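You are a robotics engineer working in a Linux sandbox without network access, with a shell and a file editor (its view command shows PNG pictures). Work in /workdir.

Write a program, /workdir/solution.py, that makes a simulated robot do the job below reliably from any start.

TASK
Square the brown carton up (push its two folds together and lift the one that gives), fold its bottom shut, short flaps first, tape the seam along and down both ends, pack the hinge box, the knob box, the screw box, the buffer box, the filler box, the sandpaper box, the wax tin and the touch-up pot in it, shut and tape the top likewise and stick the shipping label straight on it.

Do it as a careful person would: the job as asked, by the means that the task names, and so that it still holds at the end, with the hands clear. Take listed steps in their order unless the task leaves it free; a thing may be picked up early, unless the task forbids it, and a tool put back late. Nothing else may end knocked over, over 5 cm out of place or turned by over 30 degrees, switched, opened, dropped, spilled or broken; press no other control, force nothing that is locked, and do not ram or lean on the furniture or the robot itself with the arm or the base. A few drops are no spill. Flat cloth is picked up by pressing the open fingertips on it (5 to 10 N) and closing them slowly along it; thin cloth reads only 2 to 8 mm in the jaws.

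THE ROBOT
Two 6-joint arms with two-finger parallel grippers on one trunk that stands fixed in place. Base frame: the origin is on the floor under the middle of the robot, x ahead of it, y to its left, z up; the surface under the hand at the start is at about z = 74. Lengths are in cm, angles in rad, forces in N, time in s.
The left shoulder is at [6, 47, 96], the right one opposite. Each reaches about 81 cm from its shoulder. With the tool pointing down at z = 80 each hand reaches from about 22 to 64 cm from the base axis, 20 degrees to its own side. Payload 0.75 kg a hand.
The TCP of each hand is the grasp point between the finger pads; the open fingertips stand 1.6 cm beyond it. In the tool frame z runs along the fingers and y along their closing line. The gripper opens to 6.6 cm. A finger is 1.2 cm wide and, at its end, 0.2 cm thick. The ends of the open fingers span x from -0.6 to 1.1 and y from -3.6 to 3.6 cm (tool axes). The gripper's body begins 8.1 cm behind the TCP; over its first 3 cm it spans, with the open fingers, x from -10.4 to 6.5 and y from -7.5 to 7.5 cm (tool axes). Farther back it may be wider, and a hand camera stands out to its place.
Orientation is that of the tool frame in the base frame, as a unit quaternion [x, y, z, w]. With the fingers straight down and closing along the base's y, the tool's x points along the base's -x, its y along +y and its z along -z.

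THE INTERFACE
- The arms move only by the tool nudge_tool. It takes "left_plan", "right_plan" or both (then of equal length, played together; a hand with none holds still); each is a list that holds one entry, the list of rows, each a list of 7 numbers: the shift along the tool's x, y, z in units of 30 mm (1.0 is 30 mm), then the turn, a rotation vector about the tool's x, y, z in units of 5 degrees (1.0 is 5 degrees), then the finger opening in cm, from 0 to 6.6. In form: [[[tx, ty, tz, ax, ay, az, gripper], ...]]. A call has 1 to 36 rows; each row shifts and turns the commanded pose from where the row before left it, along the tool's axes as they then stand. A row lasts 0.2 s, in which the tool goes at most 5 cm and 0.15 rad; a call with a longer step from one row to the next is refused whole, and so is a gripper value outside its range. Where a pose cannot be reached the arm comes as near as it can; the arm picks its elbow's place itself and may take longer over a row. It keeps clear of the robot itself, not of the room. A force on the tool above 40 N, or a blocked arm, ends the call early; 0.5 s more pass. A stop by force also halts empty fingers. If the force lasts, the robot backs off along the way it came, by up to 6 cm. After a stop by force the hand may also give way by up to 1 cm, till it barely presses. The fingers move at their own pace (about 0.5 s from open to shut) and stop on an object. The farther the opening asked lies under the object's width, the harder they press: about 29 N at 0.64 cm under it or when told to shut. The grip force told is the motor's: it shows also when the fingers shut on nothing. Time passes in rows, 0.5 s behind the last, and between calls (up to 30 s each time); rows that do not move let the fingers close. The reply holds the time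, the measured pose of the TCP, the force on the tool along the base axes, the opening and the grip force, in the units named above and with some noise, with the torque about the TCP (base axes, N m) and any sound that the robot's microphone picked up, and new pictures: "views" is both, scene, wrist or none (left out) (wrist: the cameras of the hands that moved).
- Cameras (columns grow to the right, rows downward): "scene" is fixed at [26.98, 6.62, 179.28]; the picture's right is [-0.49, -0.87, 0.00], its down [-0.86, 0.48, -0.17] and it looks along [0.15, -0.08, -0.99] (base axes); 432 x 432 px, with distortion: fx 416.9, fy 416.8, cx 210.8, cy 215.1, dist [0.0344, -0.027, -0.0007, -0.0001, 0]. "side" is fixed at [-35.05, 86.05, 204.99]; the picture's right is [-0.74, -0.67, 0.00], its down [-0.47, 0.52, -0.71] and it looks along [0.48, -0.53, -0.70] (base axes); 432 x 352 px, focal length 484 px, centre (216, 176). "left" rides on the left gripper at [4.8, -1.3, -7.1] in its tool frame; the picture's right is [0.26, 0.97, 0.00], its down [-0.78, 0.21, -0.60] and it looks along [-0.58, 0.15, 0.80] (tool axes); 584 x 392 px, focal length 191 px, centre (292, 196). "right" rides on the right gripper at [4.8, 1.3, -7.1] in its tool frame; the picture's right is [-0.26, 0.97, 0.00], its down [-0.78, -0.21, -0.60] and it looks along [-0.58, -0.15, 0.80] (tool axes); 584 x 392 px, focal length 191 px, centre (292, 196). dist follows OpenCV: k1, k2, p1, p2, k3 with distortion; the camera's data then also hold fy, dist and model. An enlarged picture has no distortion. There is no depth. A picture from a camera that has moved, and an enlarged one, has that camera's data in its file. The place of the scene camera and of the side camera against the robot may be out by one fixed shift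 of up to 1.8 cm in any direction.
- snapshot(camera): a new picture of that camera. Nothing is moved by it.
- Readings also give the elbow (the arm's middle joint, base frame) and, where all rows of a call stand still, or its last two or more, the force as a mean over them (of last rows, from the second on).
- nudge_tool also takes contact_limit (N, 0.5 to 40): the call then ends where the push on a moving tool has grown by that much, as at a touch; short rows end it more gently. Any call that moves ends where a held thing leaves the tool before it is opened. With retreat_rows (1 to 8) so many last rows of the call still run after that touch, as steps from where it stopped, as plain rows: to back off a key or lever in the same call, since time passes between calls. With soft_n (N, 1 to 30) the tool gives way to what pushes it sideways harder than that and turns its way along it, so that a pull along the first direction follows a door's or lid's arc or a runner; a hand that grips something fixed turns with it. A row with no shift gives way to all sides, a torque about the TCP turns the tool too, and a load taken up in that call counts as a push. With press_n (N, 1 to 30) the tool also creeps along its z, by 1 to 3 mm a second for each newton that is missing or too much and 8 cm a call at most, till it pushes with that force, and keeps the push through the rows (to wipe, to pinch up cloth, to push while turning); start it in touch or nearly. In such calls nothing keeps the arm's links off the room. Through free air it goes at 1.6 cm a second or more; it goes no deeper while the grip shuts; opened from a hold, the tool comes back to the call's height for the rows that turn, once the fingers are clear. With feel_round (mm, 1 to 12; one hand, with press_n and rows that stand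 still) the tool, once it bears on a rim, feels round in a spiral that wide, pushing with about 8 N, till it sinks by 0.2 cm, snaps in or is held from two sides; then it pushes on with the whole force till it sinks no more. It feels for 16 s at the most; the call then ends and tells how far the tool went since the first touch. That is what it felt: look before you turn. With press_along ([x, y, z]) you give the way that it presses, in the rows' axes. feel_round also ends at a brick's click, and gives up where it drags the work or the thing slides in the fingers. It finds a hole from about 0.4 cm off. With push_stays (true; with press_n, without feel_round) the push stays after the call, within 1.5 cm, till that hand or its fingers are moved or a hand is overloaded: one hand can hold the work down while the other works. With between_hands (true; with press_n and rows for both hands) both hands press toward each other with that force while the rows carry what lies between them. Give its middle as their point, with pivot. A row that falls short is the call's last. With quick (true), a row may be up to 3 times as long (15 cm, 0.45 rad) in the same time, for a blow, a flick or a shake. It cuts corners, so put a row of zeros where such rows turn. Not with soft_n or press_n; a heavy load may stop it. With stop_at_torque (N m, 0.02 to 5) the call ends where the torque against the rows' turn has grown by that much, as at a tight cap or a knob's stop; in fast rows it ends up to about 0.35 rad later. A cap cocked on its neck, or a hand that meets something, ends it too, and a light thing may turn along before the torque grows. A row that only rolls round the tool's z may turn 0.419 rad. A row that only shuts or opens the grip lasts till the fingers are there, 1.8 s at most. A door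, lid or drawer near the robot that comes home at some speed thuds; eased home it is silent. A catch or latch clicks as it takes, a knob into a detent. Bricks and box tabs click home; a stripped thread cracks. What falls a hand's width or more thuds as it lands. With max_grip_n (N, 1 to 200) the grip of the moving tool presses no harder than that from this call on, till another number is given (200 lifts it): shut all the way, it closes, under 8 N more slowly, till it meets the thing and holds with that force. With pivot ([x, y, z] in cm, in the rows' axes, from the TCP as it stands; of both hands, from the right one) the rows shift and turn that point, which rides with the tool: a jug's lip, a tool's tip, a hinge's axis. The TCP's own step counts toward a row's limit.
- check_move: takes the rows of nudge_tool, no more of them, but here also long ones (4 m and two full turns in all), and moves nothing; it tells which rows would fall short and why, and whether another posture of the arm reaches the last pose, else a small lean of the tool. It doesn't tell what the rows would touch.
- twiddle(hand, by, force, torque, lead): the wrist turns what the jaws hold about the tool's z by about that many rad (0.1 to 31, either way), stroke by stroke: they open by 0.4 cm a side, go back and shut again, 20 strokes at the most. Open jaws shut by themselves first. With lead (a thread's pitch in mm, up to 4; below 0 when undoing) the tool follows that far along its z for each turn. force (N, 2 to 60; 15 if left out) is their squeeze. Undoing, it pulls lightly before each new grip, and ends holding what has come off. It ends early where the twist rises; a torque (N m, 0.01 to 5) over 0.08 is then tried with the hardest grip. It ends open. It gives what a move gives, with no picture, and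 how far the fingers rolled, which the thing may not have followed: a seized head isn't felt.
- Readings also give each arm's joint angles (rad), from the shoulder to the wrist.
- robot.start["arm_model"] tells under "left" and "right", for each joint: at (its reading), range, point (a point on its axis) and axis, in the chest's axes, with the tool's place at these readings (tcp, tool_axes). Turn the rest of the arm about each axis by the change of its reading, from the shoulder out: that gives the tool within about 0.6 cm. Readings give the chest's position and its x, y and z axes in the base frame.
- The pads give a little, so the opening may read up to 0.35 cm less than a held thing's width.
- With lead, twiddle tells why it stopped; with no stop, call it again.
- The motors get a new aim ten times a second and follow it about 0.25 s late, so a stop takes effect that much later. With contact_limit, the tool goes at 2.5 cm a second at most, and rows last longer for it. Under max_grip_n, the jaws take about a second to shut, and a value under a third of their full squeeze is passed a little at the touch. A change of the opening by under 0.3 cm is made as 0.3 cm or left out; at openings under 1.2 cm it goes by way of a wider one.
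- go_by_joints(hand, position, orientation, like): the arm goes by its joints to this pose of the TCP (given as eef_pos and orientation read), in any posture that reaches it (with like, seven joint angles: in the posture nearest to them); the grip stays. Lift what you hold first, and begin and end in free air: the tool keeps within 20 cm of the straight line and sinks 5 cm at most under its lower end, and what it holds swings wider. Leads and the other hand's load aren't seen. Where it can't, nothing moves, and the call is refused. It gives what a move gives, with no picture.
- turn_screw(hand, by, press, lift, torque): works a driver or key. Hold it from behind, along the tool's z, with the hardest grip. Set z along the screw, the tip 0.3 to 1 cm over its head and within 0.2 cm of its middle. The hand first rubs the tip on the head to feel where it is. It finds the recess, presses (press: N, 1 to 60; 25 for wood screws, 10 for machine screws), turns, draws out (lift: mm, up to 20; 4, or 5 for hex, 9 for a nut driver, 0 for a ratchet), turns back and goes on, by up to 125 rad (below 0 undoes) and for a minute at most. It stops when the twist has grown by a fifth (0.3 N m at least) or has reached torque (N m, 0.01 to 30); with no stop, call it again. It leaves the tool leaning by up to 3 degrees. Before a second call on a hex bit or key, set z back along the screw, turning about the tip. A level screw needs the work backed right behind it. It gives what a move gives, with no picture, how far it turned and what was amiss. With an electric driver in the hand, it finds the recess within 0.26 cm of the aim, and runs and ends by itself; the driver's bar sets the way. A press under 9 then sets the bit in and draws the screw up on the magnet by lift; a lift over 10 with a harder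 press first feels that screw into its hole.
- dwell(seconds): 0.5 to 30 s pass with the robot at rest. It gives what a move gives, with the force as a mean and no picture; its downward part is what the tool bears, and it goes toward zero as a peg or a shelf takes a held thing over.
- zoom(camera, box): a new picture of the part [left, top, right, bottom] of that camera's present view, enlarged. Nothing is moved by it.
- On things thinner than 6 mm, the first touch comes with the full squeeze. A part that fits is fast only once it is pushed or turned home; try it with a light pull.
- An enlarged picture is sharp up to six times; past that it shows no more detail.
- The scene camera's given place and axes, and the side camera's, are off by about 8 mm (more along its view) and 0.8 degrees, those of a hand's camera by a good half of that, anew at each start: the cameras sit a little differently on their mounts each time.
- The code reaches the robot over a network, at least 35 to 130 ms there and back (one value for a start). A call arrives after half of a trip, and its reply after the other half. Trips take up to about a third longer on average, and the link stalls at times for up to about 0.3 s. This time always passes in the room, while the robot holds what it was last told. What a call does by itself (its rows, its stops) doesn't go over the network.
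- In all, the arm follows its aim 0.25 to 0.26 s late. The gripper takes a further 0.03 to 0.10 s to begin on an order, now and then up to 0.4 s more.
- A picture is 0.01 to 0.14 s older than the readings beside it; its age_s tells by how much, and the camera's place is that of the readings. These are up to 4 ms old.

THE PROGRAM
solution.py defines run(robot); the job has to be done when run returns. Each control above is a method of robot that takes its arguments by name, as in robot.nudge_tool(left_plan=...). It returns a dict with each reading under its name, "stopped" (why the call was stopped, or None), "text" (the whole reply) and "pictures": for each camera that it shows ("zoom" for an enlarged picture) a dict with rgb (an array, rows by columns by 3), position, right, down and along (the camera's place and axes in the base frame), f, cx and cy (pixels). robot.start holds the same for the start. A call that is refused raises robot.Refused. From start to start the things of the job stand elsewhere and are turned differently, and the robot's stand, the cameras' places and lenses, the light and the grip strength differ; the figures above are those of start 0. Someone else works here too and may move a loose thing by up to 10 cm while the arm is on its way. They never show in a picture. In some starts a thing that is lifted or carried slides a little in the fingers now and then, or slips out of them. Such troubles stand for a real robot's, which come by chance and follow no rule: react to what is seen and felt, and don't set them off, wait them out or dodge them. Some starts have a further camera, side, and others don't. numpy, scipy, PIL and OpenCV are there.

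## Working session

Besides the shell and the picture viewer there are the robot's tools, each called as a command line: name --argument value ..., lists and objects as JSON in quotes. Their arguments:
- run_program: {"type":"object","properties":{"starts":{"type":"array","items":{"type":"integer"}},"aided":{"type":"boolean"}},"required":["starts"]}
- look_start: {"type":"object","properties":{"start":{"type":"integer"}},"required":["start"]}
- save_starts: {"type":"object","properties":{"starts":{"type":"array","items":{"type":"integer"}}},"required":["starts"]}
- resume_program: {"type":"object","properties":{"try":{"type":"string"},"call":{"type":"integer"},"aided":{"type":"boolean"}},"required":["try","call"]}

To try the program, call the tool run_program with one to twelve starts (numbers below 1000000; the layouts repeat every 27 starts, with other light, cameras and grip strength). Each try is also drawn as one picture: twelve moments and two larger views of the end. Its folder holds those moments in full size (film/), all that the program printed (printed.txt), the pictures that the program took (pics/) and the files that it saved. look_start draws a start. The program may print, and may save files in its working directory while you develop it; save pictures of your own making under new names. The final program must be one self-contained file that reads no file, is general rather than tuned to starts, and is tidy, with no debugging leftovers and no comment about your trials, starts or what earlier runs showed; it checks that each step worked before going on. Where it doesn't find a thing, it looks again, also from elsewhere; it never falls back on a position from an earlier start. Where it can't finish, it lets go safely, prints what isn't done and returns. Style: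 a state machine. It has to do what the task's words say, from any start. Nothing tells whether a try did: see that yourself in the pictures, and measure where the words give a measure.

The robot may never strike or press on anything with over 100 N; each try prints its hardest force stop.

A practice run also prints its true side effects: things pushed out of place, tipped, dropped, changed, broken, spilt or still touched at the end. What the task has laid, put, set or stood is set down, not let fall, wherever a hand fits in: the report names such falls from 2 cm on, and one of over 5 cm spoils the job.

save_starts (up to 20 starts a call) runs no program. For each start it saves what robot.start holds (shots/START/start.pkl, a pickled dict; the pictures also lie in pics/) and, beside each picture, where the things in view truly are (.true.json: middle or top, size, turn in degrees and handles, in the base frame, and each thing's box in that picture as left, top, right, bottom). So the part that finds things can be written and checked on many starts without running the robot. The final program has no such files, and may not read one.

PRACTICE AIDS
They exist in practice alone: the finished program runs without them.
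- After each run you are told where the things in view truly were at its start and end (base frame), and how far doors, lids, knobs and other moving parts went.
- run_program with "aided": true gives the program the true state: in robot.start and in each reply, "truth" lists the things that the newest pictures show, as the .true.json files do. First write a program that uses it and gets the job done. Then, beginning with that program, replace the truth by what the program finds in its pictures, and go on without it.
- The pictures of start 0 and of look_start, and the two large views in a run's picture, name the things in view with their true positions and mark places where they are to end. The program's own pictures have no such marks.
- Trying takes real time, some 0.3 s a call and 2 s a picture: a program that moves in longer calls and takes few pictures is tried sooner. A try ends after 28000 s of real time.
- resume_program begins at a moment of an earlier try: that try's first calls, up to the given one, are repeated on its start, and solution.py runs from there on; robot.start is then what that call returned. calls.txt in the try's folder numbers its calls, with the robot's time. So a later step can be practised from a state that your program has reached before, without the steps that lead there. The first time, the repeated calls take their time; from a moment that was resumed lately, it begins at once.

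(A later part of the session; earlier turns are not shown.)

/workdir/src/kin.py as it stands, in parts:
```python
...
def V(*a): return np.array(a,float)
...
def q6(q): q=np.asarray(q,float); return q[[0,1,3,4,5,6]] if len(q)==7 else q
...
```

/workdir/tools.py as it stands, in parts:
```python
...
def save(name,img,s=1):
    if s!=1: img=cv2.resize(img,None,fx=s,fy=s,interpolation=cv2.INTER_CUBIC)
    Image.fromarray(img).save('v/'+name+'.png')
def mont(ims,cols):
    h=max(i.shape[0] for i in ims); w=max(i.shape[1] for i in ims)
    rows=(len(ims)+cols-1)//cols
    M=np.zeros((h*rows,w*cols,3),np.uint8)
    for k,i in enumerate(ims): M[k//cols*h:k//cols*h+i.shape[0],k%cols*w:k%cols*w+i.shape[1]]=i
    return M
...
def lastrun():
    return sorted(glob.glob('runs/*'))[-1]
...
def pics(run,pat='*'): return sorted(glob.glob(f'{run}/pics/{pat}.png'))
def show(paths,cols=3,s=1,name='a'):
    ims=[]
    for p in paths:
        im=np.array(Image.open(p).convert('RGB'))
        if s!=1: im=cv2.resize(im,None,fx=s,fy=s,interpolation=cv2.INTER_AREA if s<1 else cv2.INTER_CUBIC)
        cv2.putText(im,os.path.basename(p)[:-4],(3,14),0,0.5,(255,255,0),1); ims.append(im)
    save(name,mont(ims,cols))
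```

run_program --starts '[2,1]' --aided true

```text
start 2: the program ran to its end; ended at 40 s after 26 calls; force stops 0; side effects: none; picture: runs/007_start2/film.png
truly, at the start (base frame, cm): brown carton middle [41.0, -3.5, 74.2], turned -90.0 degrees; hinge box middle [37.1, 13.9, 75.8], turned -92.0 degrees; brown carton inside top [36.5, -3.5, 82.8], turned -90.0 degrees; knob box middle [27.5, 25.7, 76.0], turned 158.0 degrees; screw box middle [65.2, 21.4, 75.4], turned -83.0 degrees; buffer box middle [35.7, 29.5, 75.1], turned -169.0 degrees; filler box middle [52.3, 16.1, 75.1], turned -78.0 degrees; sandpaper box middle [47.8, 30.5, 75.2], turned -45.0 degrees; wax tin middle [61.5, -5.5, 75.3], turned -15.0 degrees; touch-up pot middle [36.5, 22.1, 76.0], turned -11.0 degrees; shipping label middle [65.5, -28.0, 81.5], turned -90.0 degrees; brown carton back bottom flap middle [31.6, -20.5, 75.2], turned to 0.0 degrees (shut 90.0, open 0.0); brown carton front bottom flap middle [31.6, -3.5, 74.2], turned to 0.0 degrees (shut 90.0, open 0.0); end rail middle [39.0, 42.5, 84.3], turned -90.0 degrees; brown carton left bottom flap middle [32.0, 0.0, 74.9], turned to 0.0 degrees (shut 90.0, open 0.0); brown carton back wall middle [41.0, -20.5, 75.2], turned to 178.0 degrees (shut 90.0, open 0.0)
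truly, at the end (base frame, cm): hinge box middle [37.1, 13.9, 75.8], turned -92.0 degrees; brown carton inside top [36.5, -3.5, 82.8], turned -90.0 degrees; knob box middle [27.5, 25.7, 76.0], turned 158.0 degrees; screw box middle [65.2, 21.4, 75.4], turned -83.0 degrees; buffer box middle [35.7, 29.5, 75.1], turned -169.0 degrees; filler box middle [52.3, 16.1, 75.1], turned -78.0 degrees; sandpaper box middle [47.8, 30.5, 75.2], turned -45.0 degrees; wax tin middle [61.5, -5.5, 75.3], turned -15.0 degrees; touch-up pot middle [36.5, 22.1, 76.0], turned -11.0 degrees; shipping label middle [65.5, -28.0, 81.5], turned -90.0 degrees; brown carton left bottom flap middle [32.0, 0.0, 74.9], turned to 0.0 degrees (shut 90.0, open 0.0); brown carton front bottom flap middle [31.6, -3.5, 74.2], turned to 0.0 degrees (shut 90.0, open 0.0); brown carton left wall middle [41.0, 0.0, 74.9], turned to 2.0 degrees (shut 90.0, open 0.0); brown carton back bottom flap middle [31.6, -20.5, 75.2], turned to 0.0 degrees (shut 90.0, open 0.0); brown carton left top flap middle [50.0, 0.0, 74.9], turned to 0.0 degrees (shut 90.0, open 0.0); brown carton back wall middle [41.0, -20.5, 75.2], turned to 178.0 degrees (shut 90.0, open 0.0)
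truly, parts that move: brown carton back bottom flap turns from 90 (shut) to 0 (open) degrees: 0 at the start, 0 to 0 on the way, 0 at the end; brown carton front bottom flap turns from 90 (shut) to 0 (open) degrees: 0 at the start, 0 to 0 on the way, 0 at the end; brown carton left bottom flap turns from 90 (shut) to 0 (open) degrees: 0 at the start, 0 to 0 on the way, 0 at the end; brown carton back wall turns from 90 (shut) to 0 (open) degrees: 178 at the start, 178 to 178 on the way, 178 at the end; brown carton right bottom flap turns from 90 (shut) to 0 (open) degrees: -0 at the start, -0 to -0 on the way, -0 at the end; brown carton right wall turns from 90 (shut) to 0 (open) degrees: 2 at the start, 2 to 2 on the way, 2 at the end; brown carton left wall turns from 90 (shut) to 0 (open) degrees: 2 at the start, 2 to 2 on the way, 2 at the end; brown carton left top flap turns from 90 (shut) to 0 (open) degrees: 0 at the start, 0 to 0 on the way, 0 at the end
.5, 2.5] None 5.1 3.2
right cmd [36.98 -4.18 87.6 ] err [ 0.12 -0.17  0.46] [ 0.39 -0.14  0.18] F [-4.8, -7.4, -0.8] None 7.5 4.92
right cmd [ 29.75 -21.4   97.32] err [ 0.02  0.26 -0.54] [-0.31  0.27 -0.35] F [2.7, 5.2, 0.4] None 9.4 3.65
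right cmd [ 32.4  -11.69  89.36] err [-0.22 -0.3   0.44] [ 0.1  -0.39  0.16] F [-3.4, -4.7, 0.2] None 11.1 3.06
right cmd [ 31.6  -16.19  88.6 ] err [-0.18  0.23 -0.55] [-0.51  0.59  0.17] F [4.2, 5.4, -1.5] None 12.1 2.29
right cmd [ 33.76 -14.56  94.15] err [-0.34 -0.02 -0.34] [-0.24 -0.17 -0.19] F [-3.7, -2.7, -2.1] None 13.2 2.64
right cmd [ 31.91 -15.4   92.29] err [0.   0.06 0.49] [ 0.84 -0.27 -0.42] F [-3.9, -5.9, -0.4] None 14.2 2.7
right cmd [ 35.1  -10.49  95.56] err [-0.18 -0.15  0.37] [ 0.41 -0.1   0.17] F [-5.4, -6.3, -1.0] None 15.3 2.31
right cmd [34.98 -9.71 99.28] err [ 0.   -0.01 -1.4 ] [-1.24  1.16 -0.15] F [-0.6, 0.1, -4.4] None 16.4 2.74
right cmd [ 32.84 -12.44  92.84] err [0.24 0.19 0.88] [ 0.55 -0.89  0.29] F [1.2, 2.2, 1.9] None 17.7 3.72
right cmd [ 32.53 -13.74  93.79] err [ 0.14  0.1  -0.76] [-0.92  0.86 -0.68] F [5.7, 6.7, -0.5] None 19.7 3.15
right cmd [ 30. -35. 104.] err [ 0.18  0.22 -0.18] [0.46 0.11 0.46] F [5.6, 2.5, 1.4] None 21.5 2.61
left cmd [35.93 -5.41 87.73] err [-0.09  0.42  0.37] [0.83 0.05 0.51] F [-4.1, 7.0, 1.1] None 24.4 5.3
left cmd [31.37 -4.95 92.32] err [ 0.12  0.22 -2.23] [ 2.27  0.66 -0.09] F [0.7, 0.4, -2.8] None 25.4 2.27
left cmd [29.35 -7.87 92.03] err [0.2  0.21 0.2 ] [ 0.16 -0.53  0.1 ] F [-3.6, 9.9, -1.3] None 26.5 1.92
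left cmd [32.58 -0.8  93.59] err [ 0.04 -0.13 -1.52] [1.29 0.1  0.32] F [5.5, -9.9, 0.2] None 27.9 2.64
left cmd [38.51 -3.72 93.27] err [-0.35  0.24  0.23] [ 0.66  0.23 -0.63] F [-5.9, 8.6, -0.5] None 29.8 3.53
left cmd [31.68 -4.39 92.08] err [0.05 0.14 0.23] [ 0.16 -0.27 -0.1 ] F [-5.1, 10.6, -1.4] None 31.1 3.16
left cmd [30.28 -2.49 95.71] err [ 0.19  0.06 -1.57] [1.57 0.66 0.67] F [2.3, -8.8, -0.2] None 32.7 3.45
left cmd [31.61 -7.7  90.86] err [0.18 0.21 0.15] [ 0.51 -0.17 -0.16] F [-2.7, 11.5, -1.8] None 34.4 3.28
left cmd [30.61 -5.35 88.87] err [-0.05  0.13 -1.88] [ 2.18 -0.26  0.09] F [4.4, -12.1, -1.7] None 35.6 3.11
left cmd [ 33.01  -0.14 100.57] err [-0.   -0.13 -2.06] [2.22 0.9  0.3 ] F [-0.3, -0.2, -4.3] None 37.2 3.1
left cmd [35.83  2.25 94.51] err [ 0.   -0.21 -1.49] [ 1.98  0.62 -0.28] F [5.6, -8.3, -1.2] None 38.4 2.54
left cmd [30.72 -3.78 89.8 ] err [0.23 0.35 0.26] [ 0.22 -0.2  -0.39] F [-3.8, 8.7, -1.2] None 39.9 2.44

start 1: the program ran to its end; ended at 38 s after 26 calls; force stops 0; side effects: none; picture: runs/007_start1/film.png
truly, at the start (base frame, cm): brown carton middle [41.0, -3.5, 74.2], turned -90.0 degrees; hinge box middle [53.2, 28.5, 75.8], turned -135.0 degrees; brown carton inside top [36.5, -3.5, 82.8], turned -90.0 degrees; knob box middle [30.6, 30.6, 76.0], turned 10.0 degrees; screw box middle [56.7, 14.4, 75.4], turned 150.0 degrees; buffer box middle [44.0, 25.9, 75.1], turned 17.0 degrees; filler box middle [35.1, 19.7, 75.1], turned 167.0 degrees; sandpaper box middle [65.5, 31.8, 75.2], turned 60.0 degrees; wax tin middle [64.8, 9.2, 75.3], turned -169.0 degrees; touch-up pot middle [44.4, 33.7, 76.0], turned 79.0 degrees; shipping label middle [65.5, -28.0, 81.5], turned -90.0 degrees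; end rail middle [39.0, 42.5, 84.3], turned -90.0 degrees; middle rail middle [45.5, 42.5, 84.3], turned -90.0 degrees; end rail middle [52.0, 42.5, 84.3], turned -90.0 degrees; pin hinge middle [30.5, 39.7, 76.0], turned -90.0 degrees; brown carton left bottom flap middle [32.0, 0.0, 74.9], turned to 0.0 degrees (shut 90.0, open 0.0)
truly, at the end (base frame, cm): hinge box middle [53.2, 28.5, 75.8], turned -135.0 degrees; brown carton inside top [36.5, -3.5, 82.8], turned -90.0 degrees; knob box middle [30.6, 30.6, 76.0], turned 10.0 degrees; screw box middle [56.7, 14.4, 75.4], turned 150.0 degrees; buffer box middle [44.0, 25.9, 75.1], turned 17.0 degrees; filler box middle [35.1, 19.7, 75.1], turned 167.0 degrees; sandpaper box middle [65.5, 31.8, 75.2], turned 60.0 degrees; wax tin middle [64.8, 9.2, 75.3], turned -169.0 degrees; touch-up pot middle [44.4, 33.7, 76.0], turned 79.0 degrees; shipping label middle [65.5, -28.0, 81.5], turned -90.0 degrees; brown carton left bottom flap middle [32.0, 0.0, 74.9], turned to 0.0 degrees (shut 90.0, open 0.0); brown carton front bottom flap middle [31.6, -3.5, 74.2], turned to 0.0 degrees (shut 90.0, open 0.0); brown carton left wall middle [41.0, 0.0, 74.9], turned to 2.0 degrees (shut 90.0, open 0.0); brown carton back bottom flap middle [31.6, -20.5, 75.2], turned to 0.0 degrees (shut 90.0, open 0.0); brown carton left top flap middle [50.0, 0.0, 74.9], turned to 0.0 degrees (shut 90.0, open 0.0); brown carton front top flap middle [50.4, -3.5, 74.2], turned to 0.0 degrees (shut 90.0, open 0.0)
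truly, parts that move: brown carton left bottom flap turns from 90 (shut) to 0 (open) degrees: 0 at the start, 0 to 0 on the way, 0 at the end; brown carton back bottom flap turns from 90 (shut) to 0 (open) degrees: 0 at the start, 0 to 0 on the way, 0 at the end; brown carton right bottom flap turns from 90 (shut) to 0 (open) degrees: -0 at the start, -0 to -0 on the way, -0 at the end; brown carton back wall turns from 90 (shut) to 0 (open) degrees: 178 at the start, 178 to 178 on the way, 178 at the end; brown carton right wall turns from 90 (shut) to 0 (open) degrees: 2 at the start, 2 to 2 on the way, 2 at the end; brown carton front bottom flap turns from 90 (shut) to 0 (open) degrees: 0 at the start, 0 to 0 on the way, 0 at the end; brown carton left wall turns from 90 (shut) to 0 (open) degrees: 2 at the start, 2 to 2 on the way, 2 at the end; brown carton left top flap turns from 90 (shut) to 0 (open) degrees: 0 at the start, 0 to 0 on the way, 0 at the end
2, 2.5] None 4.7 3.61
right cmd [36.98 -4.18 87.6 ] err [-0.21 -0.08  0.39] [ 0.5  -0.13  0.3 ] F [-5.3, -6.3, -0.3] None 7.1 2.94
right cmd [ 29.75 -21.4   97.32] err [-0.19  0.26 -0.36] [-0.06  0.53 -0.28] F [3.0, 4.8, 1.4] None 8.9 2.92
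right cmd [ 32.4  -11.69  89.36] err [-0.14 -0.49  0.28] [-0.11 -0.1   0.51] F [-3.5, -4.9, 0.9] None 10.5 2.88
right cmd [ 31.6  -16.19  88.6 ] err [-0.06 -0.08 -0.63] [-0.43  0.83  0.19] F [3.8, 4.6, -0.5] None 11.7 2.92
right cmd [ 33.76 -14.56  94.15] err [-0.26 -0.08 -0.43] [ 0.06  0.03 -0.15] F [-3.2, -2.9, -1.6] None 12.6 1.93
right cmd [ 31.91 -15.4   92.29] err [-0.06 -0.02  0.37] [ 0.7  -0.2  -0.17] F [-4.2, -5.1, -1.4] None 13.6 1.84
right cmd [ 35.1  -10.49  95.56] err [-0.03 -0.31  0.3 ] [0.7  0.19 0.06] F [-4.2, -6.4, -2.0] None 14.7 1.98
right cmd [34.98 -9.71 99.28] err [ 0.06 -0.15 -1.37] [-1.16  1.29 -0.03] F [0.4, -0.3, -4.6] None 15.7 2.28
right cmd [ 32.84 -12.44  92.84] err [0.21 0.09 0.66] [ 0.66 -0.66  0.51] F [1.2, 1.1, 4.3] None 16.9 2.58
right cmd [ 32.53 -13.74  93.79] err [ 0.01  0.04 -0.8 ] [-0.69  0.82 -0.16] F [4.7, 6.7, 0.2] None 18.8 4.25
right cmd [ 30. -35. 104.] err [ 0.26  0.05 -0.45] [0.69 0.11 0.46] F [4.9, 1.8, 2.1] None 20.6 2.39
left cmd [35.93 -5.41 87.73] err [-0.1   0.63  0.13] [ 0.87 -0.04  0.17] F [-4.2, 5.8, 0.7] None 23.3 4.1
left cmd [31.37 -4.95 92.32] err [ 0.11  0.49 -2.14] [1.95 0.6  0.16] F [-0.5, 0.8, -2.6] None 24.3 2.22
left cmd [29.35 -7.87 92.03] err [0.09 0.29 0.06] [ 0.14 -0.17 -0.31] F [-4.1, 9.4, -1.6] None 25.3 2.45
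left cmd [32.58 -0.8  93.59] err [ 0.08 -0.18 -1.49] [1.5  0.38 0.29] F [5.2, -8.6, -0.4] None 26.8 3.16
left cmd [38.51 -3.72 93.27] err [-0.29  0.11 -0.01] [ 0.45 -0.09 -0.63] F [-5.0, 8.5, -0.8] None 28.6 3.43
left cmd [31.68 -4.39 92.08] err [0.05 0.2  0.06] [ 0.07 -0.15 -0.23] F [-3.6, 9.8, -1.4] None 29.8 2.3
left cmd [30.28 -2.49 95.71] err [ 0.12 -0.02 -1.45] [1.52 0.53 0.64] F [3.2, -7.6, 0.0] None 31.4 3.77
left cmd [31.61 -7.7  90.86] err [0.21 0.23 0.01] [-0.05 -0.12 -0.31] F [-2.3, 10.4, -0.7] None 32.9 3.24
left cmd [30.61 -5.35 88.87] err [-0.    0.05 -1.79] [ 2.2  -0.15 -0.03] F [3.2, -10.7, -0.2] None 34.1 2.74
left cmd [ 33.01  -0.14 100.57] err [-0.03 -0.06 -1.99] [1.85 0.55 0.3 ] F [-0.3, -0.5, -3.8] None 35.5 3.02
left cmd [35.83  2.25 94.51] err [-0.07 -0.1  -1.3 ] [ 1.86  0.95 -0.22] F [4.4, -6.9, -1.5] None 36.7 2.88
left cmd [30.72 -3.78 89.8 ] err [0.25 0.23 0.11] [ 0.31 -0.09  0.09] F [-3.0, 8.7, -0.8] None 38.1 2.54
```

```bash
cd /workdir; ls -la --time-style=full-iso runs/00[78]*/ runs/00[78]*/pics/001*; python3 -c "
from tools import *
r=lastrun(); show([p for p in pics(r) if '000' not in p and ('right' in p or 'left' in p)],6,0.5)"
```

```text
runs/007_start1/:
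total 17228
drwxr-xr-x 4 agent agent     4096 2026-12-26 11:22:18.668920978 +0000 .
drwxr-xr-x 8 agent agent     4096 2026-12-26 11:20:54.336917421 +0000 ..
-rw-r--r-- 1 agent agent      532 1970-01-01 00:00:00.000000000 +0000 calls.txt
drwxr-xr-x 2 agent agent     4096 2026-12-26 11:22:18.660920978 +0000 film
-rw-r--r-- 1 agent agent   996684 1970-01-01 00:00:00.000000000 +0000 film.png
-rw-r--r-- 1 agent agent 16605924 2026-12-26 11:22:08.536920551 +0000 log.pkl
drwxr-xr-x 2 agent agent     4096 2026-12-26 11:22:08.520342747 +0000 pics
-rw-r--r-- 1 agent agent     2799 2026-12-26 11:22:08.524920550 +0000 printed.txt
-rw-r--r-- 1 agent agent     4513 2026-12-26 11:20:54.178169514 +0000 solution.py

runs/007_start2/:
total 17296
drwxr-xr-x 4 agent agent     4096 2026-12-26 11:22:23.380921177 +0000 .
drwxr-xr-x 8 agent agent     4096 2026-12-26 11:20:54.336917421 +0000 ..
-rw-r--r-- 1 agent agent      532 1970-01-01 00:00:00.000000000 +0000 calls.txt
drwxr-xr-x 2 agent agent     4096 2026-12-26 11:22:23.376921177 +0000 film
-rw-r--r-- 1 agent agent  1067195 1970-01-01 00:00:00.000000000 +0000 film.png
-rw-r--r-- 1 agent agent 16605916 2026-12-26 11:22:14.112920786 +0000 log.pkl
drwxr-xr-x 2 agent agent     4096 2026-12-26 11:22:14.095368835 +0000 pics
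-rw-r--r-- 1 agent agent     2793 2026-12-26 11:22:14.100920786 +0000 printed.txt
-rw-r--r-- 1 agent agent     4513 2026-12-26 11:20:54.343290642 +0000 solution.pyls: cannot access 'runs/00[78]*/pics/001*': No such file or directory
```

View /workdir/v/a.png

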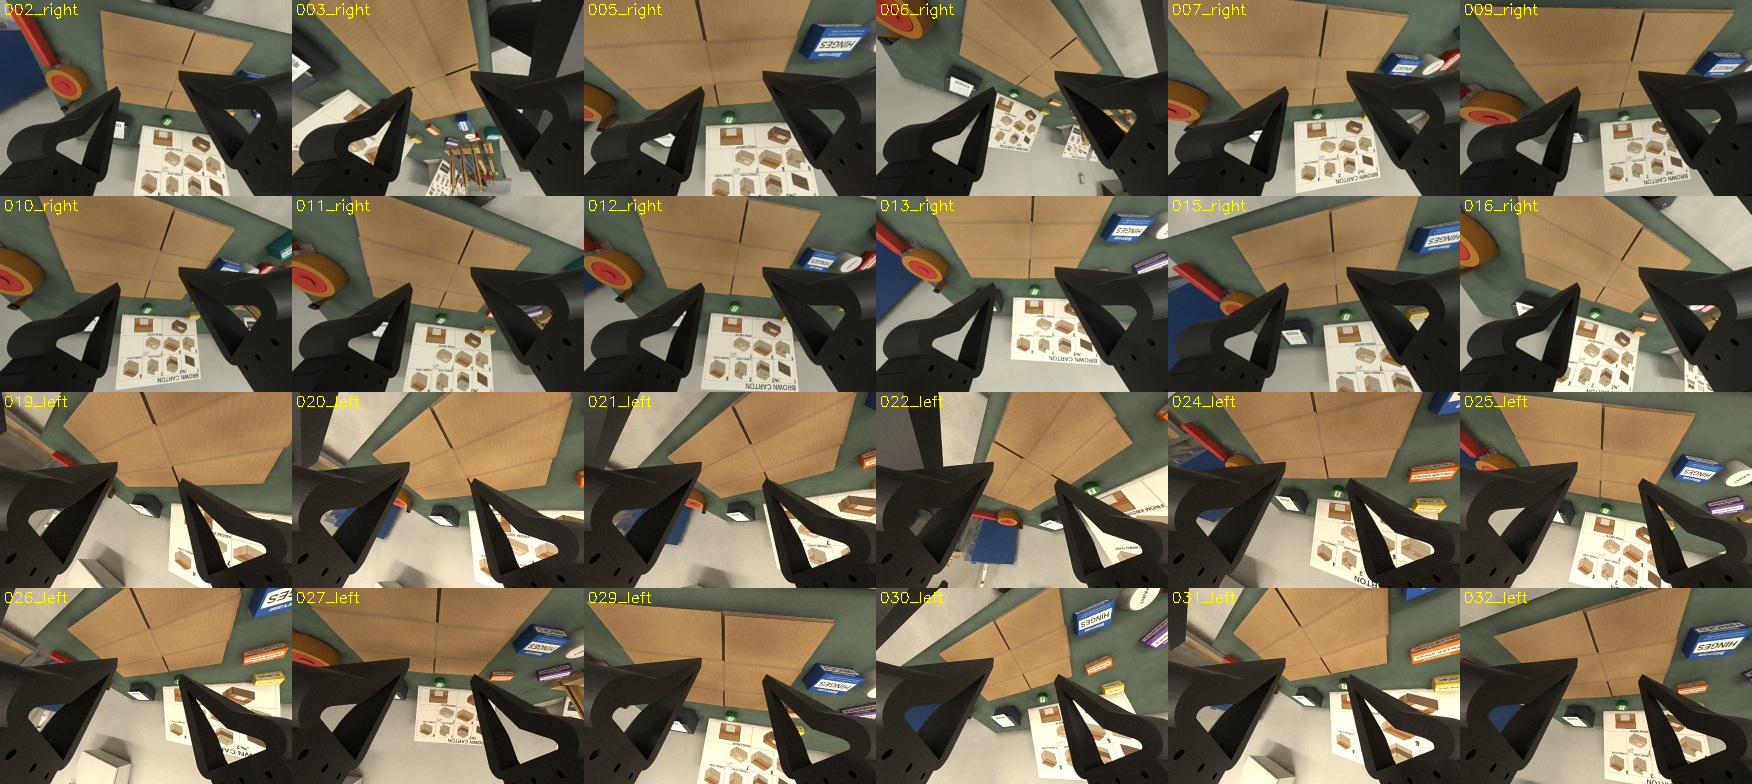

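```bash
cd /workdir; cat > cal.py <<'E'
from tools import *; import sys; sys.path.insert(0,'src'); from kin import *
from scipy.optimize import least_squares
from scipy.ndimage import map_coordinates
np.set_printoptions(precision=2,suppress=True,linewidth=200)
def camR(p): 
    R=np.c_[p['right'],p['down'],p['along']]; u,_,v=np.linalg.svd(R); return u@v
def proj(p,c,R,X):
    q=(X-c)@R; return np.c_[p['cx']+p['f']*q[:,0]/q[:,2],p['cy']+p['f']*q[:,1]/q[:,2]]
def slab(xh,y0,y1,z0,z1,t=0.36):
    return np.array([[x,y,z+dz] for x in(-xh,xh) for y,z in((y0,z0),(y1,z1)) for dz in(-t/2,t/2)])
FLAT=[slab(13.6,-11.8,11.8,.18,.18),slab(13.25,-28.8,-12.2,.8,.2),slab(13.6,-28.8,-5.2,1.2,1.2),slab(13.25,-4.8,11.8,1.2,.6)]
EDG=[(0,1),(2,3),(4,5),(6,7),(0,2),(1,3),(4,6),(5,7),(0,4),(1,5),(2,6),(3,7)]
def sil(p,c,R,boxes):
    A=[];B=[]
    for b in boxes:
        for i,j in EDG:
            L=np.linalg.norm(b[i]-b[j])
            if L<2: continue
            t=np.linspace(.04,.96,int(L/0.7))[:,None]; A.append(b[i]+(b[j]-b[i])*t); B.append(np.tile((b[j]-b[i])/L,(len(t),1)))
    A=np.vstack(A);B=np.vstack(B)
    ok=((A-c)@R)[:,2]>2; A=A[ok];B=B[ok]
    u=proj(p,c,R,A); d=proj(p,c,R,A+.01*B)-u; d/=np.linalg.norm(d,axis=1)[:,None]; n=np.c_[-d[:,1],d[:,0]]
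    def inside(u):
        ray=np.c_[(u[:,0]-p['cx'])/p['f'],(u[:,1]-p['cy'])/p['f'],np.ones(len(u))]@R.T
        r=np.zeros(len(u),bool)
        for b in boxes:
            M=np.linalg.inv(np.c_[b[4]-b[0],b[2]-b[0],b[1]-b[0]]); o=M@(c-b[0]); D=ray@M.T
            t0=-o/D;t1=(1-o)/D; lo=np.minimum(t0,t1).max(1);hi=np.maximum(t0,t1).min(1); r|=(lo<hi)&(hi>0)
        return r
    a=inside(u+.1*n);b=inside(u-.1*n); n[a]*=-1
    ok=(a!=b)&(u[:,0]>5)&(u[:,1]>5)&(u[:,0]<p['rgb'].shape[1]-5)&(u[:,1]<p['rgb'].shape[0]-5)
    return A[ok],u[ok],n[ok]
def fit(p,boxes,dbg=None):
    im=cv2.GaussianBlur(p['rgb'].astype(np.float32),(0,0),.7); S=im.sum(2)+10
    rg=(im[...,0]-im[...,1])/S
    c=p['position'].copy();R=camR(p)
    for w in(30,20,10,5,3,3):
        A,u,n=sil(p,c,R,boxes); s=np.arange(-w-3,w+3.1,.5)
        P=u[:,None]+n[:,None]*s[None,:,None]; v=map_coordinates(rg,[P[...,1]-.5,P[...,0]-.5],order=1,mode='nearest')
        sc=np.minimum(v[:,:-10]-.02,-0.02-v[:,10:]); k=sc.argmax(1); ok=sc.max(1)>0
        off=np.zeros(len(u))
        for i in np.where(ok)[0]:
            seg=v[i,k[i]:k[i]+11]; m=(seg[0]+seg[-1])/2; j=np.argmax(seg<m); off[i]=s[k[i]+j-1]+.5*(seg[j-1]-m)/(seg[j-1]-seg[j])
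        T=(u+n*off[:,None])[ok];A=A[ok];n=n[ok]
        f=lambda x:((proj(p,c+x[:3],Rot.from_rotvec(x[3:]).as_matrix()@R,A)-T)*n).sum(1)
        r=least_squares(lambda x:np.r_[f(x),x[:3]*.3,x[3:]*5],np.zeros(6),loss='soft_l1',f_scale=.5)
        c=c+r.x[:3];R=Rot.from_rotvec(r.x[3:]).as_matrix()@R
    if dbg is not None:
        I=cv2.resize(p['rgb'],None,fx=2,fy=2,interpolation=cv2.INTER_CUBIC)
        for a in sil(p,c,R,boxes)[1]: cv2.circle(I,tuple((a*2).astype(int)),1,(255,0,255),-1)
        dbg.append(I)
    return c,R,np.sqrt(np.mean(f(r.x)**2)),len(T)
if __name__=='__main__':
  for run in ['runs/007_start2','runs/007_start1']:
    log=pickle.load(open(run+'/log.pkl','rb')); dbg=[]; out=[]
    boxes=[b+V(41,-3.5,74) for b in FLAT]
    for e in log:
        h=e['h'];r=e['r'];p=r['pictures'][h]
        c,R,rms,n=fit(p,boxes,dbg)
        P=np.array(r[h+'_eef_pos']);Q=Rot.from_quat(r[h+'_orientation']).as_matrix()
        dR=R@camR(p).T; Pt=c+dR@(P-p['position'])
        print(h[0],'q',q6(r[h+'_joint angles']),'dP',Pt-P,'dR tool',Q.T@np.degrees(Rot.from_matrix(dR).as_rotvec()),'%.2f %d'%(rms,n))
        out.append(dict(h=h,q=q6(r[h+'_joint angles']),P=P,Q=Q,Pt=Pt,Qt=dR@Q,cmd=e['cmd'],rms=rms))
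    pickle.dump(out,open(run+'/fit.pkl','wb'))
  save('a',mont([dbg[0],dbg[9]],2),0.8)
E
python3 cal.py
```

```text
r q [0.79 0.16 1.65 0.02 1.37 0.32] dP [ 0.82 -0.17  0.17] dR tool [ 2.63 -0.2   2.5 ] 0.55 150
r q [ 0.86  0.22  1.78  0.01  1.02 -0.58] dP [0.51 0.01 0.12] dR tool [1.96 2.22 1.79] 0.35 99
r q [ 0.97  0.62  1.26 -0.09  1.16  0.77] dP [ 0.91  0.85 -0.34] dR tool [ 3.61 -1.05  3.13] 0.55 74
r q [ 0.93 -0.19  2.15 -0.23  0.84  0.11] dP [ -0.41  -4.2  -14.25] dR tool [ 17.94 -19.44  -7.24] 1.25 97
r q [ 0.95  0.23  1.85 -0.08  0.81  0.65] dP [ 0.01 -0.11  0.4 ] dR tool [ 1.51 -0.99  0.02] 0.78 116
r q [ 0.94  0.17  2.01 -0.16  0.73  0.76] dP [0.03 0.21 0.36] dR tool [ 0.92 -0.82  0.3 ] 0.70 149
r q [0.86 0.16 1.79 0.03 0.99 0.33] dP [ 0.19 -0.17 -0.1 ] dR tool [ 2.43 -0.44  1.36] 0.76 149
r q [0.88 0.2  1.77 0.01 1.1  0.32] dP [ 0.59 -0.21  0.33] dR tool [ 2.06 -0.34  1.47] 0.62 203
r q [ 0.91  0.36  1.42 -0.03  1.31  0.49] dP [ 0.44 -0.23  0.13] dR tool [ 2.32 -0.83  2.13] 0.67 121
r q [ 0.99  0.34  1.39 -0.21  1.32  0.75] dP [0.48 0.4  0.06] dR tool [ 2.21 -1.25  2.4 ] 0.73 106
r q [0.9  0.34 1.51 0.01 1.3  0.82] dP [ 0.58 -0.14  0.31] dR tool [ 1.83 -1.76  1.95] 0.61 133
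r q [ 0.92  0.24  1.69 -0.04  1.12  0.18] dP [ 0.42 -0.02  0.16] dR tool [ 2.59 -0.14  1.59] 0.72 155
l q [1.03 0.62 1.36 0.1  0.63 0.2 ] dP [0.39 0.16 0.55] dR tool [ 0.94 -0.19 -3.33] 0.42 91
l q [1.11 0.58 1.3  0.02 0.86 0.26] dP [ 0.3  -0.75 -0.06] dR tool [ 1.25 -0.53 -3.05] 1.02 102
l q [ 1.21  0.68  1.05 -0.15  1.09  0.41] dP [ 0.15 -0.64 -0.03] dR tool [ 1.78  0.13 -2.75] 0.70 105
l q [ 1.06  0.56  1.24  0.03  1.11 -0.26] dP [-0.01 -0.81 -0.03] dR tool [ 1.56 -1.08 -2.56] 1.23 98
l q [ 1.01  0.64  1.07 -0.02  1.04  0.51] dP [-0.96 -1.93  0.63] dR tool [-1.29  0.28 -2.93] 0.56 83
l q [ 1.14  0.68  1.02 -0.11  1.24  0.97] dP [ 0.69 -0.57  0.2 ] dR tool [ 1.58  1.93 -1.57] 0.75 94
l q [ 1.19  0.41  1.49 -0.29  0.78  0.61] dP [ 0.17 -0.85 -0.02] dR tool [ 0.78  0.9  -3.28] 0.75 115
l q [ 1.29  0.88  0.77 -0.51  1.37  1.18] dP [ 0.25  0.23 -0.25] dR tool [ 2.26  1.51 -0.68] 0.78 85
l q [ 1.18  0.76  1.06 -0.14  1.15  0.99] dP [ 0.35 -0.36  0.1 ] dR tool [ 1.27  1.27 -1.96] 0.72 111
l q [ 1.06  0.63  0.89 -0.03  1.52  0.35] dP [ 0.46 -0.44 -0.23] dR tool [ 2.91  0.35 -1.36] 0.93 103
l q [0.96 0.39 1.54 0.09 0.74 0.09] dP [ 0.13 -0.84  0.28] dR tool [ 0.85 -0.07 -3.07] 0.87 105
l q [ 1.17  0.65  1.15 -0.17  1.15  0.7 ] dP [ 0.37 -0.27  0.16] dR tool [ 2.33  0.81 -1.93] 0.86 103
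r q [0.79 0.15 1.65 0.02 1.37 0.31] dP [ 0.    0.14 -0.62] dR tool [-2.58 -0.51  0.45] 0.56 155
r q [ 0.86  0.22  1.78  0.01  1.02 -0.59] dP [-0.    0.16 -0.61] dR tool [-0.49 -1.89  1.1 ] 0.25 101
r q [ 0.98  0.61  1.27 -0.08  1.16  0.77] dP [-0.47  0.47 -0.86] dR tool [-1.63 -0.77  1.23] 0.80 77
r q [ 0.93 -0.19  2.15 -0.23  0.84  0.11] dP [-0.14  0.55 -0.71] dR tool [-1.22 -1.13  1.23] 0.72 142
r q [ 0.95  0.23  1.85 -0.07  0.81  0.64] dP [-0.23  0.22 -0.53] dR tool [-1.91 -0.69  1.  ] 0.70 127
r q [ 0.93  0.16  2.02 -0.15  0.73  0.74] dP [-0.19  0.09 -0.49] dR tool [-2.16 -0.14  1.1 ] 0.67 149
r q [0.85 0.17 1.79 0.04 0.99 0.31] dP [-0.11  0.17 -0.68] dR tool [-1.99 -1.08  1.04] 0.81 160
r q [0.88 0.2  1.77 0.01 1.1  0.31] dP [-0.06  0.09 -0.52] dR tool [-2.37 -0.84  0.84] 0.74 182
r q [ 0.9   0.36  1.42 -0.02  1.31  0.48] dP [-0.1   0.07 -0.65] dR tool [-2.6  -0.33  0.46] 0.69 137
r q [ 0.99  0.34  1.4  -0.21  1.32  0.75] dP [ 0.22  0.55 -0.83] dR tool [-1.96  1.    0.96] 0.67 115
r q [0.9  0.34 1.52 0.01 1.3  0.81] dP [-0.12  0.08 -0.59] dR tool [-2.68  0.49  0.44] 0.54 148
r q [ 0.91  0.24  1.7  -0.04  1.11  0.17] dP [-0.23  0.12 -0.81] dR tool [-1.77 -1.5   0.88] 0.72 192
l q [1.03 0.61 1.37 0.1  0.62 0.19] dP [ 0.72  0.7  -0.3 ] dR tool [-0.61  3.4   1.19] 0.43 101
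l q [1.11 0.57 1.32 0.02 0.85 0.26] dP [ 0.84  0.49 -0.62] dR tool [-1.2   2.63  1.31] 0.85 155
l q [ 1.21  0.68  1.06 -0.15  1.09  0.4 ] dP [ 0.99  0.4  -0.32] dR tool [-1.76  2.88  0.96] 0.68 123
l q [ 1.05  0.56  1.23  0.03  1.11 -0.26] dP [ 0.83  0.2  -0.24] dR tool [0.33 3.34 0.79] 1.11 112
l q [ 1.01  0.65  1.08 -0.02  1.03  0.51] dP [-0.04 -0.38  0.04] dR tool [-3.64  2.79  0.75] 0.59 101
l q [ 1.14  0.68  1.02 -0.1   1.24  0.96] dP [1.34 0.63 0.01] dR tool [-2.51  2.62  1.38] 0.61 149
l q [ 1.19  0.41  1.48 -0.29  0.79  0.61] dP [ 1.1   0.23 -0.3 ] dR tool [-2.03  3.05  0.98] 0.73 125
l q [ 1.29  0.87  0.79 -0.5   1.35  1.19] dP [ 0.98  1.25 -0.01] dR tool [-1.88  0.7   1.84] 0.64 86
l q [ 1.18  0.76  1.05 -0.14  1.15  0.98] dP [1.15 0.84 0.07] dR tool [-2.46  2.09  1.46] 0.65 117
l q [ 1.06  0.61  0.91 -0.03  1.5   0.35] dP [2.53 0.51 0.4 ] dR tool [0.91 5.22 0.95] 0.70 131
l q [0.96 0.38 1.55 0.1  0.75 0.09] dP [ 0.71  0.05 -0.42] dR tool [-0.66  3.58  1.19] 0.93 123
l q [ 1.17  0.66  1.13 -0.17  1.15  0.71] dP [1.18 0.72 0.12] dR tool [-1.77  2.78  1.4 ] 0.87 118
```

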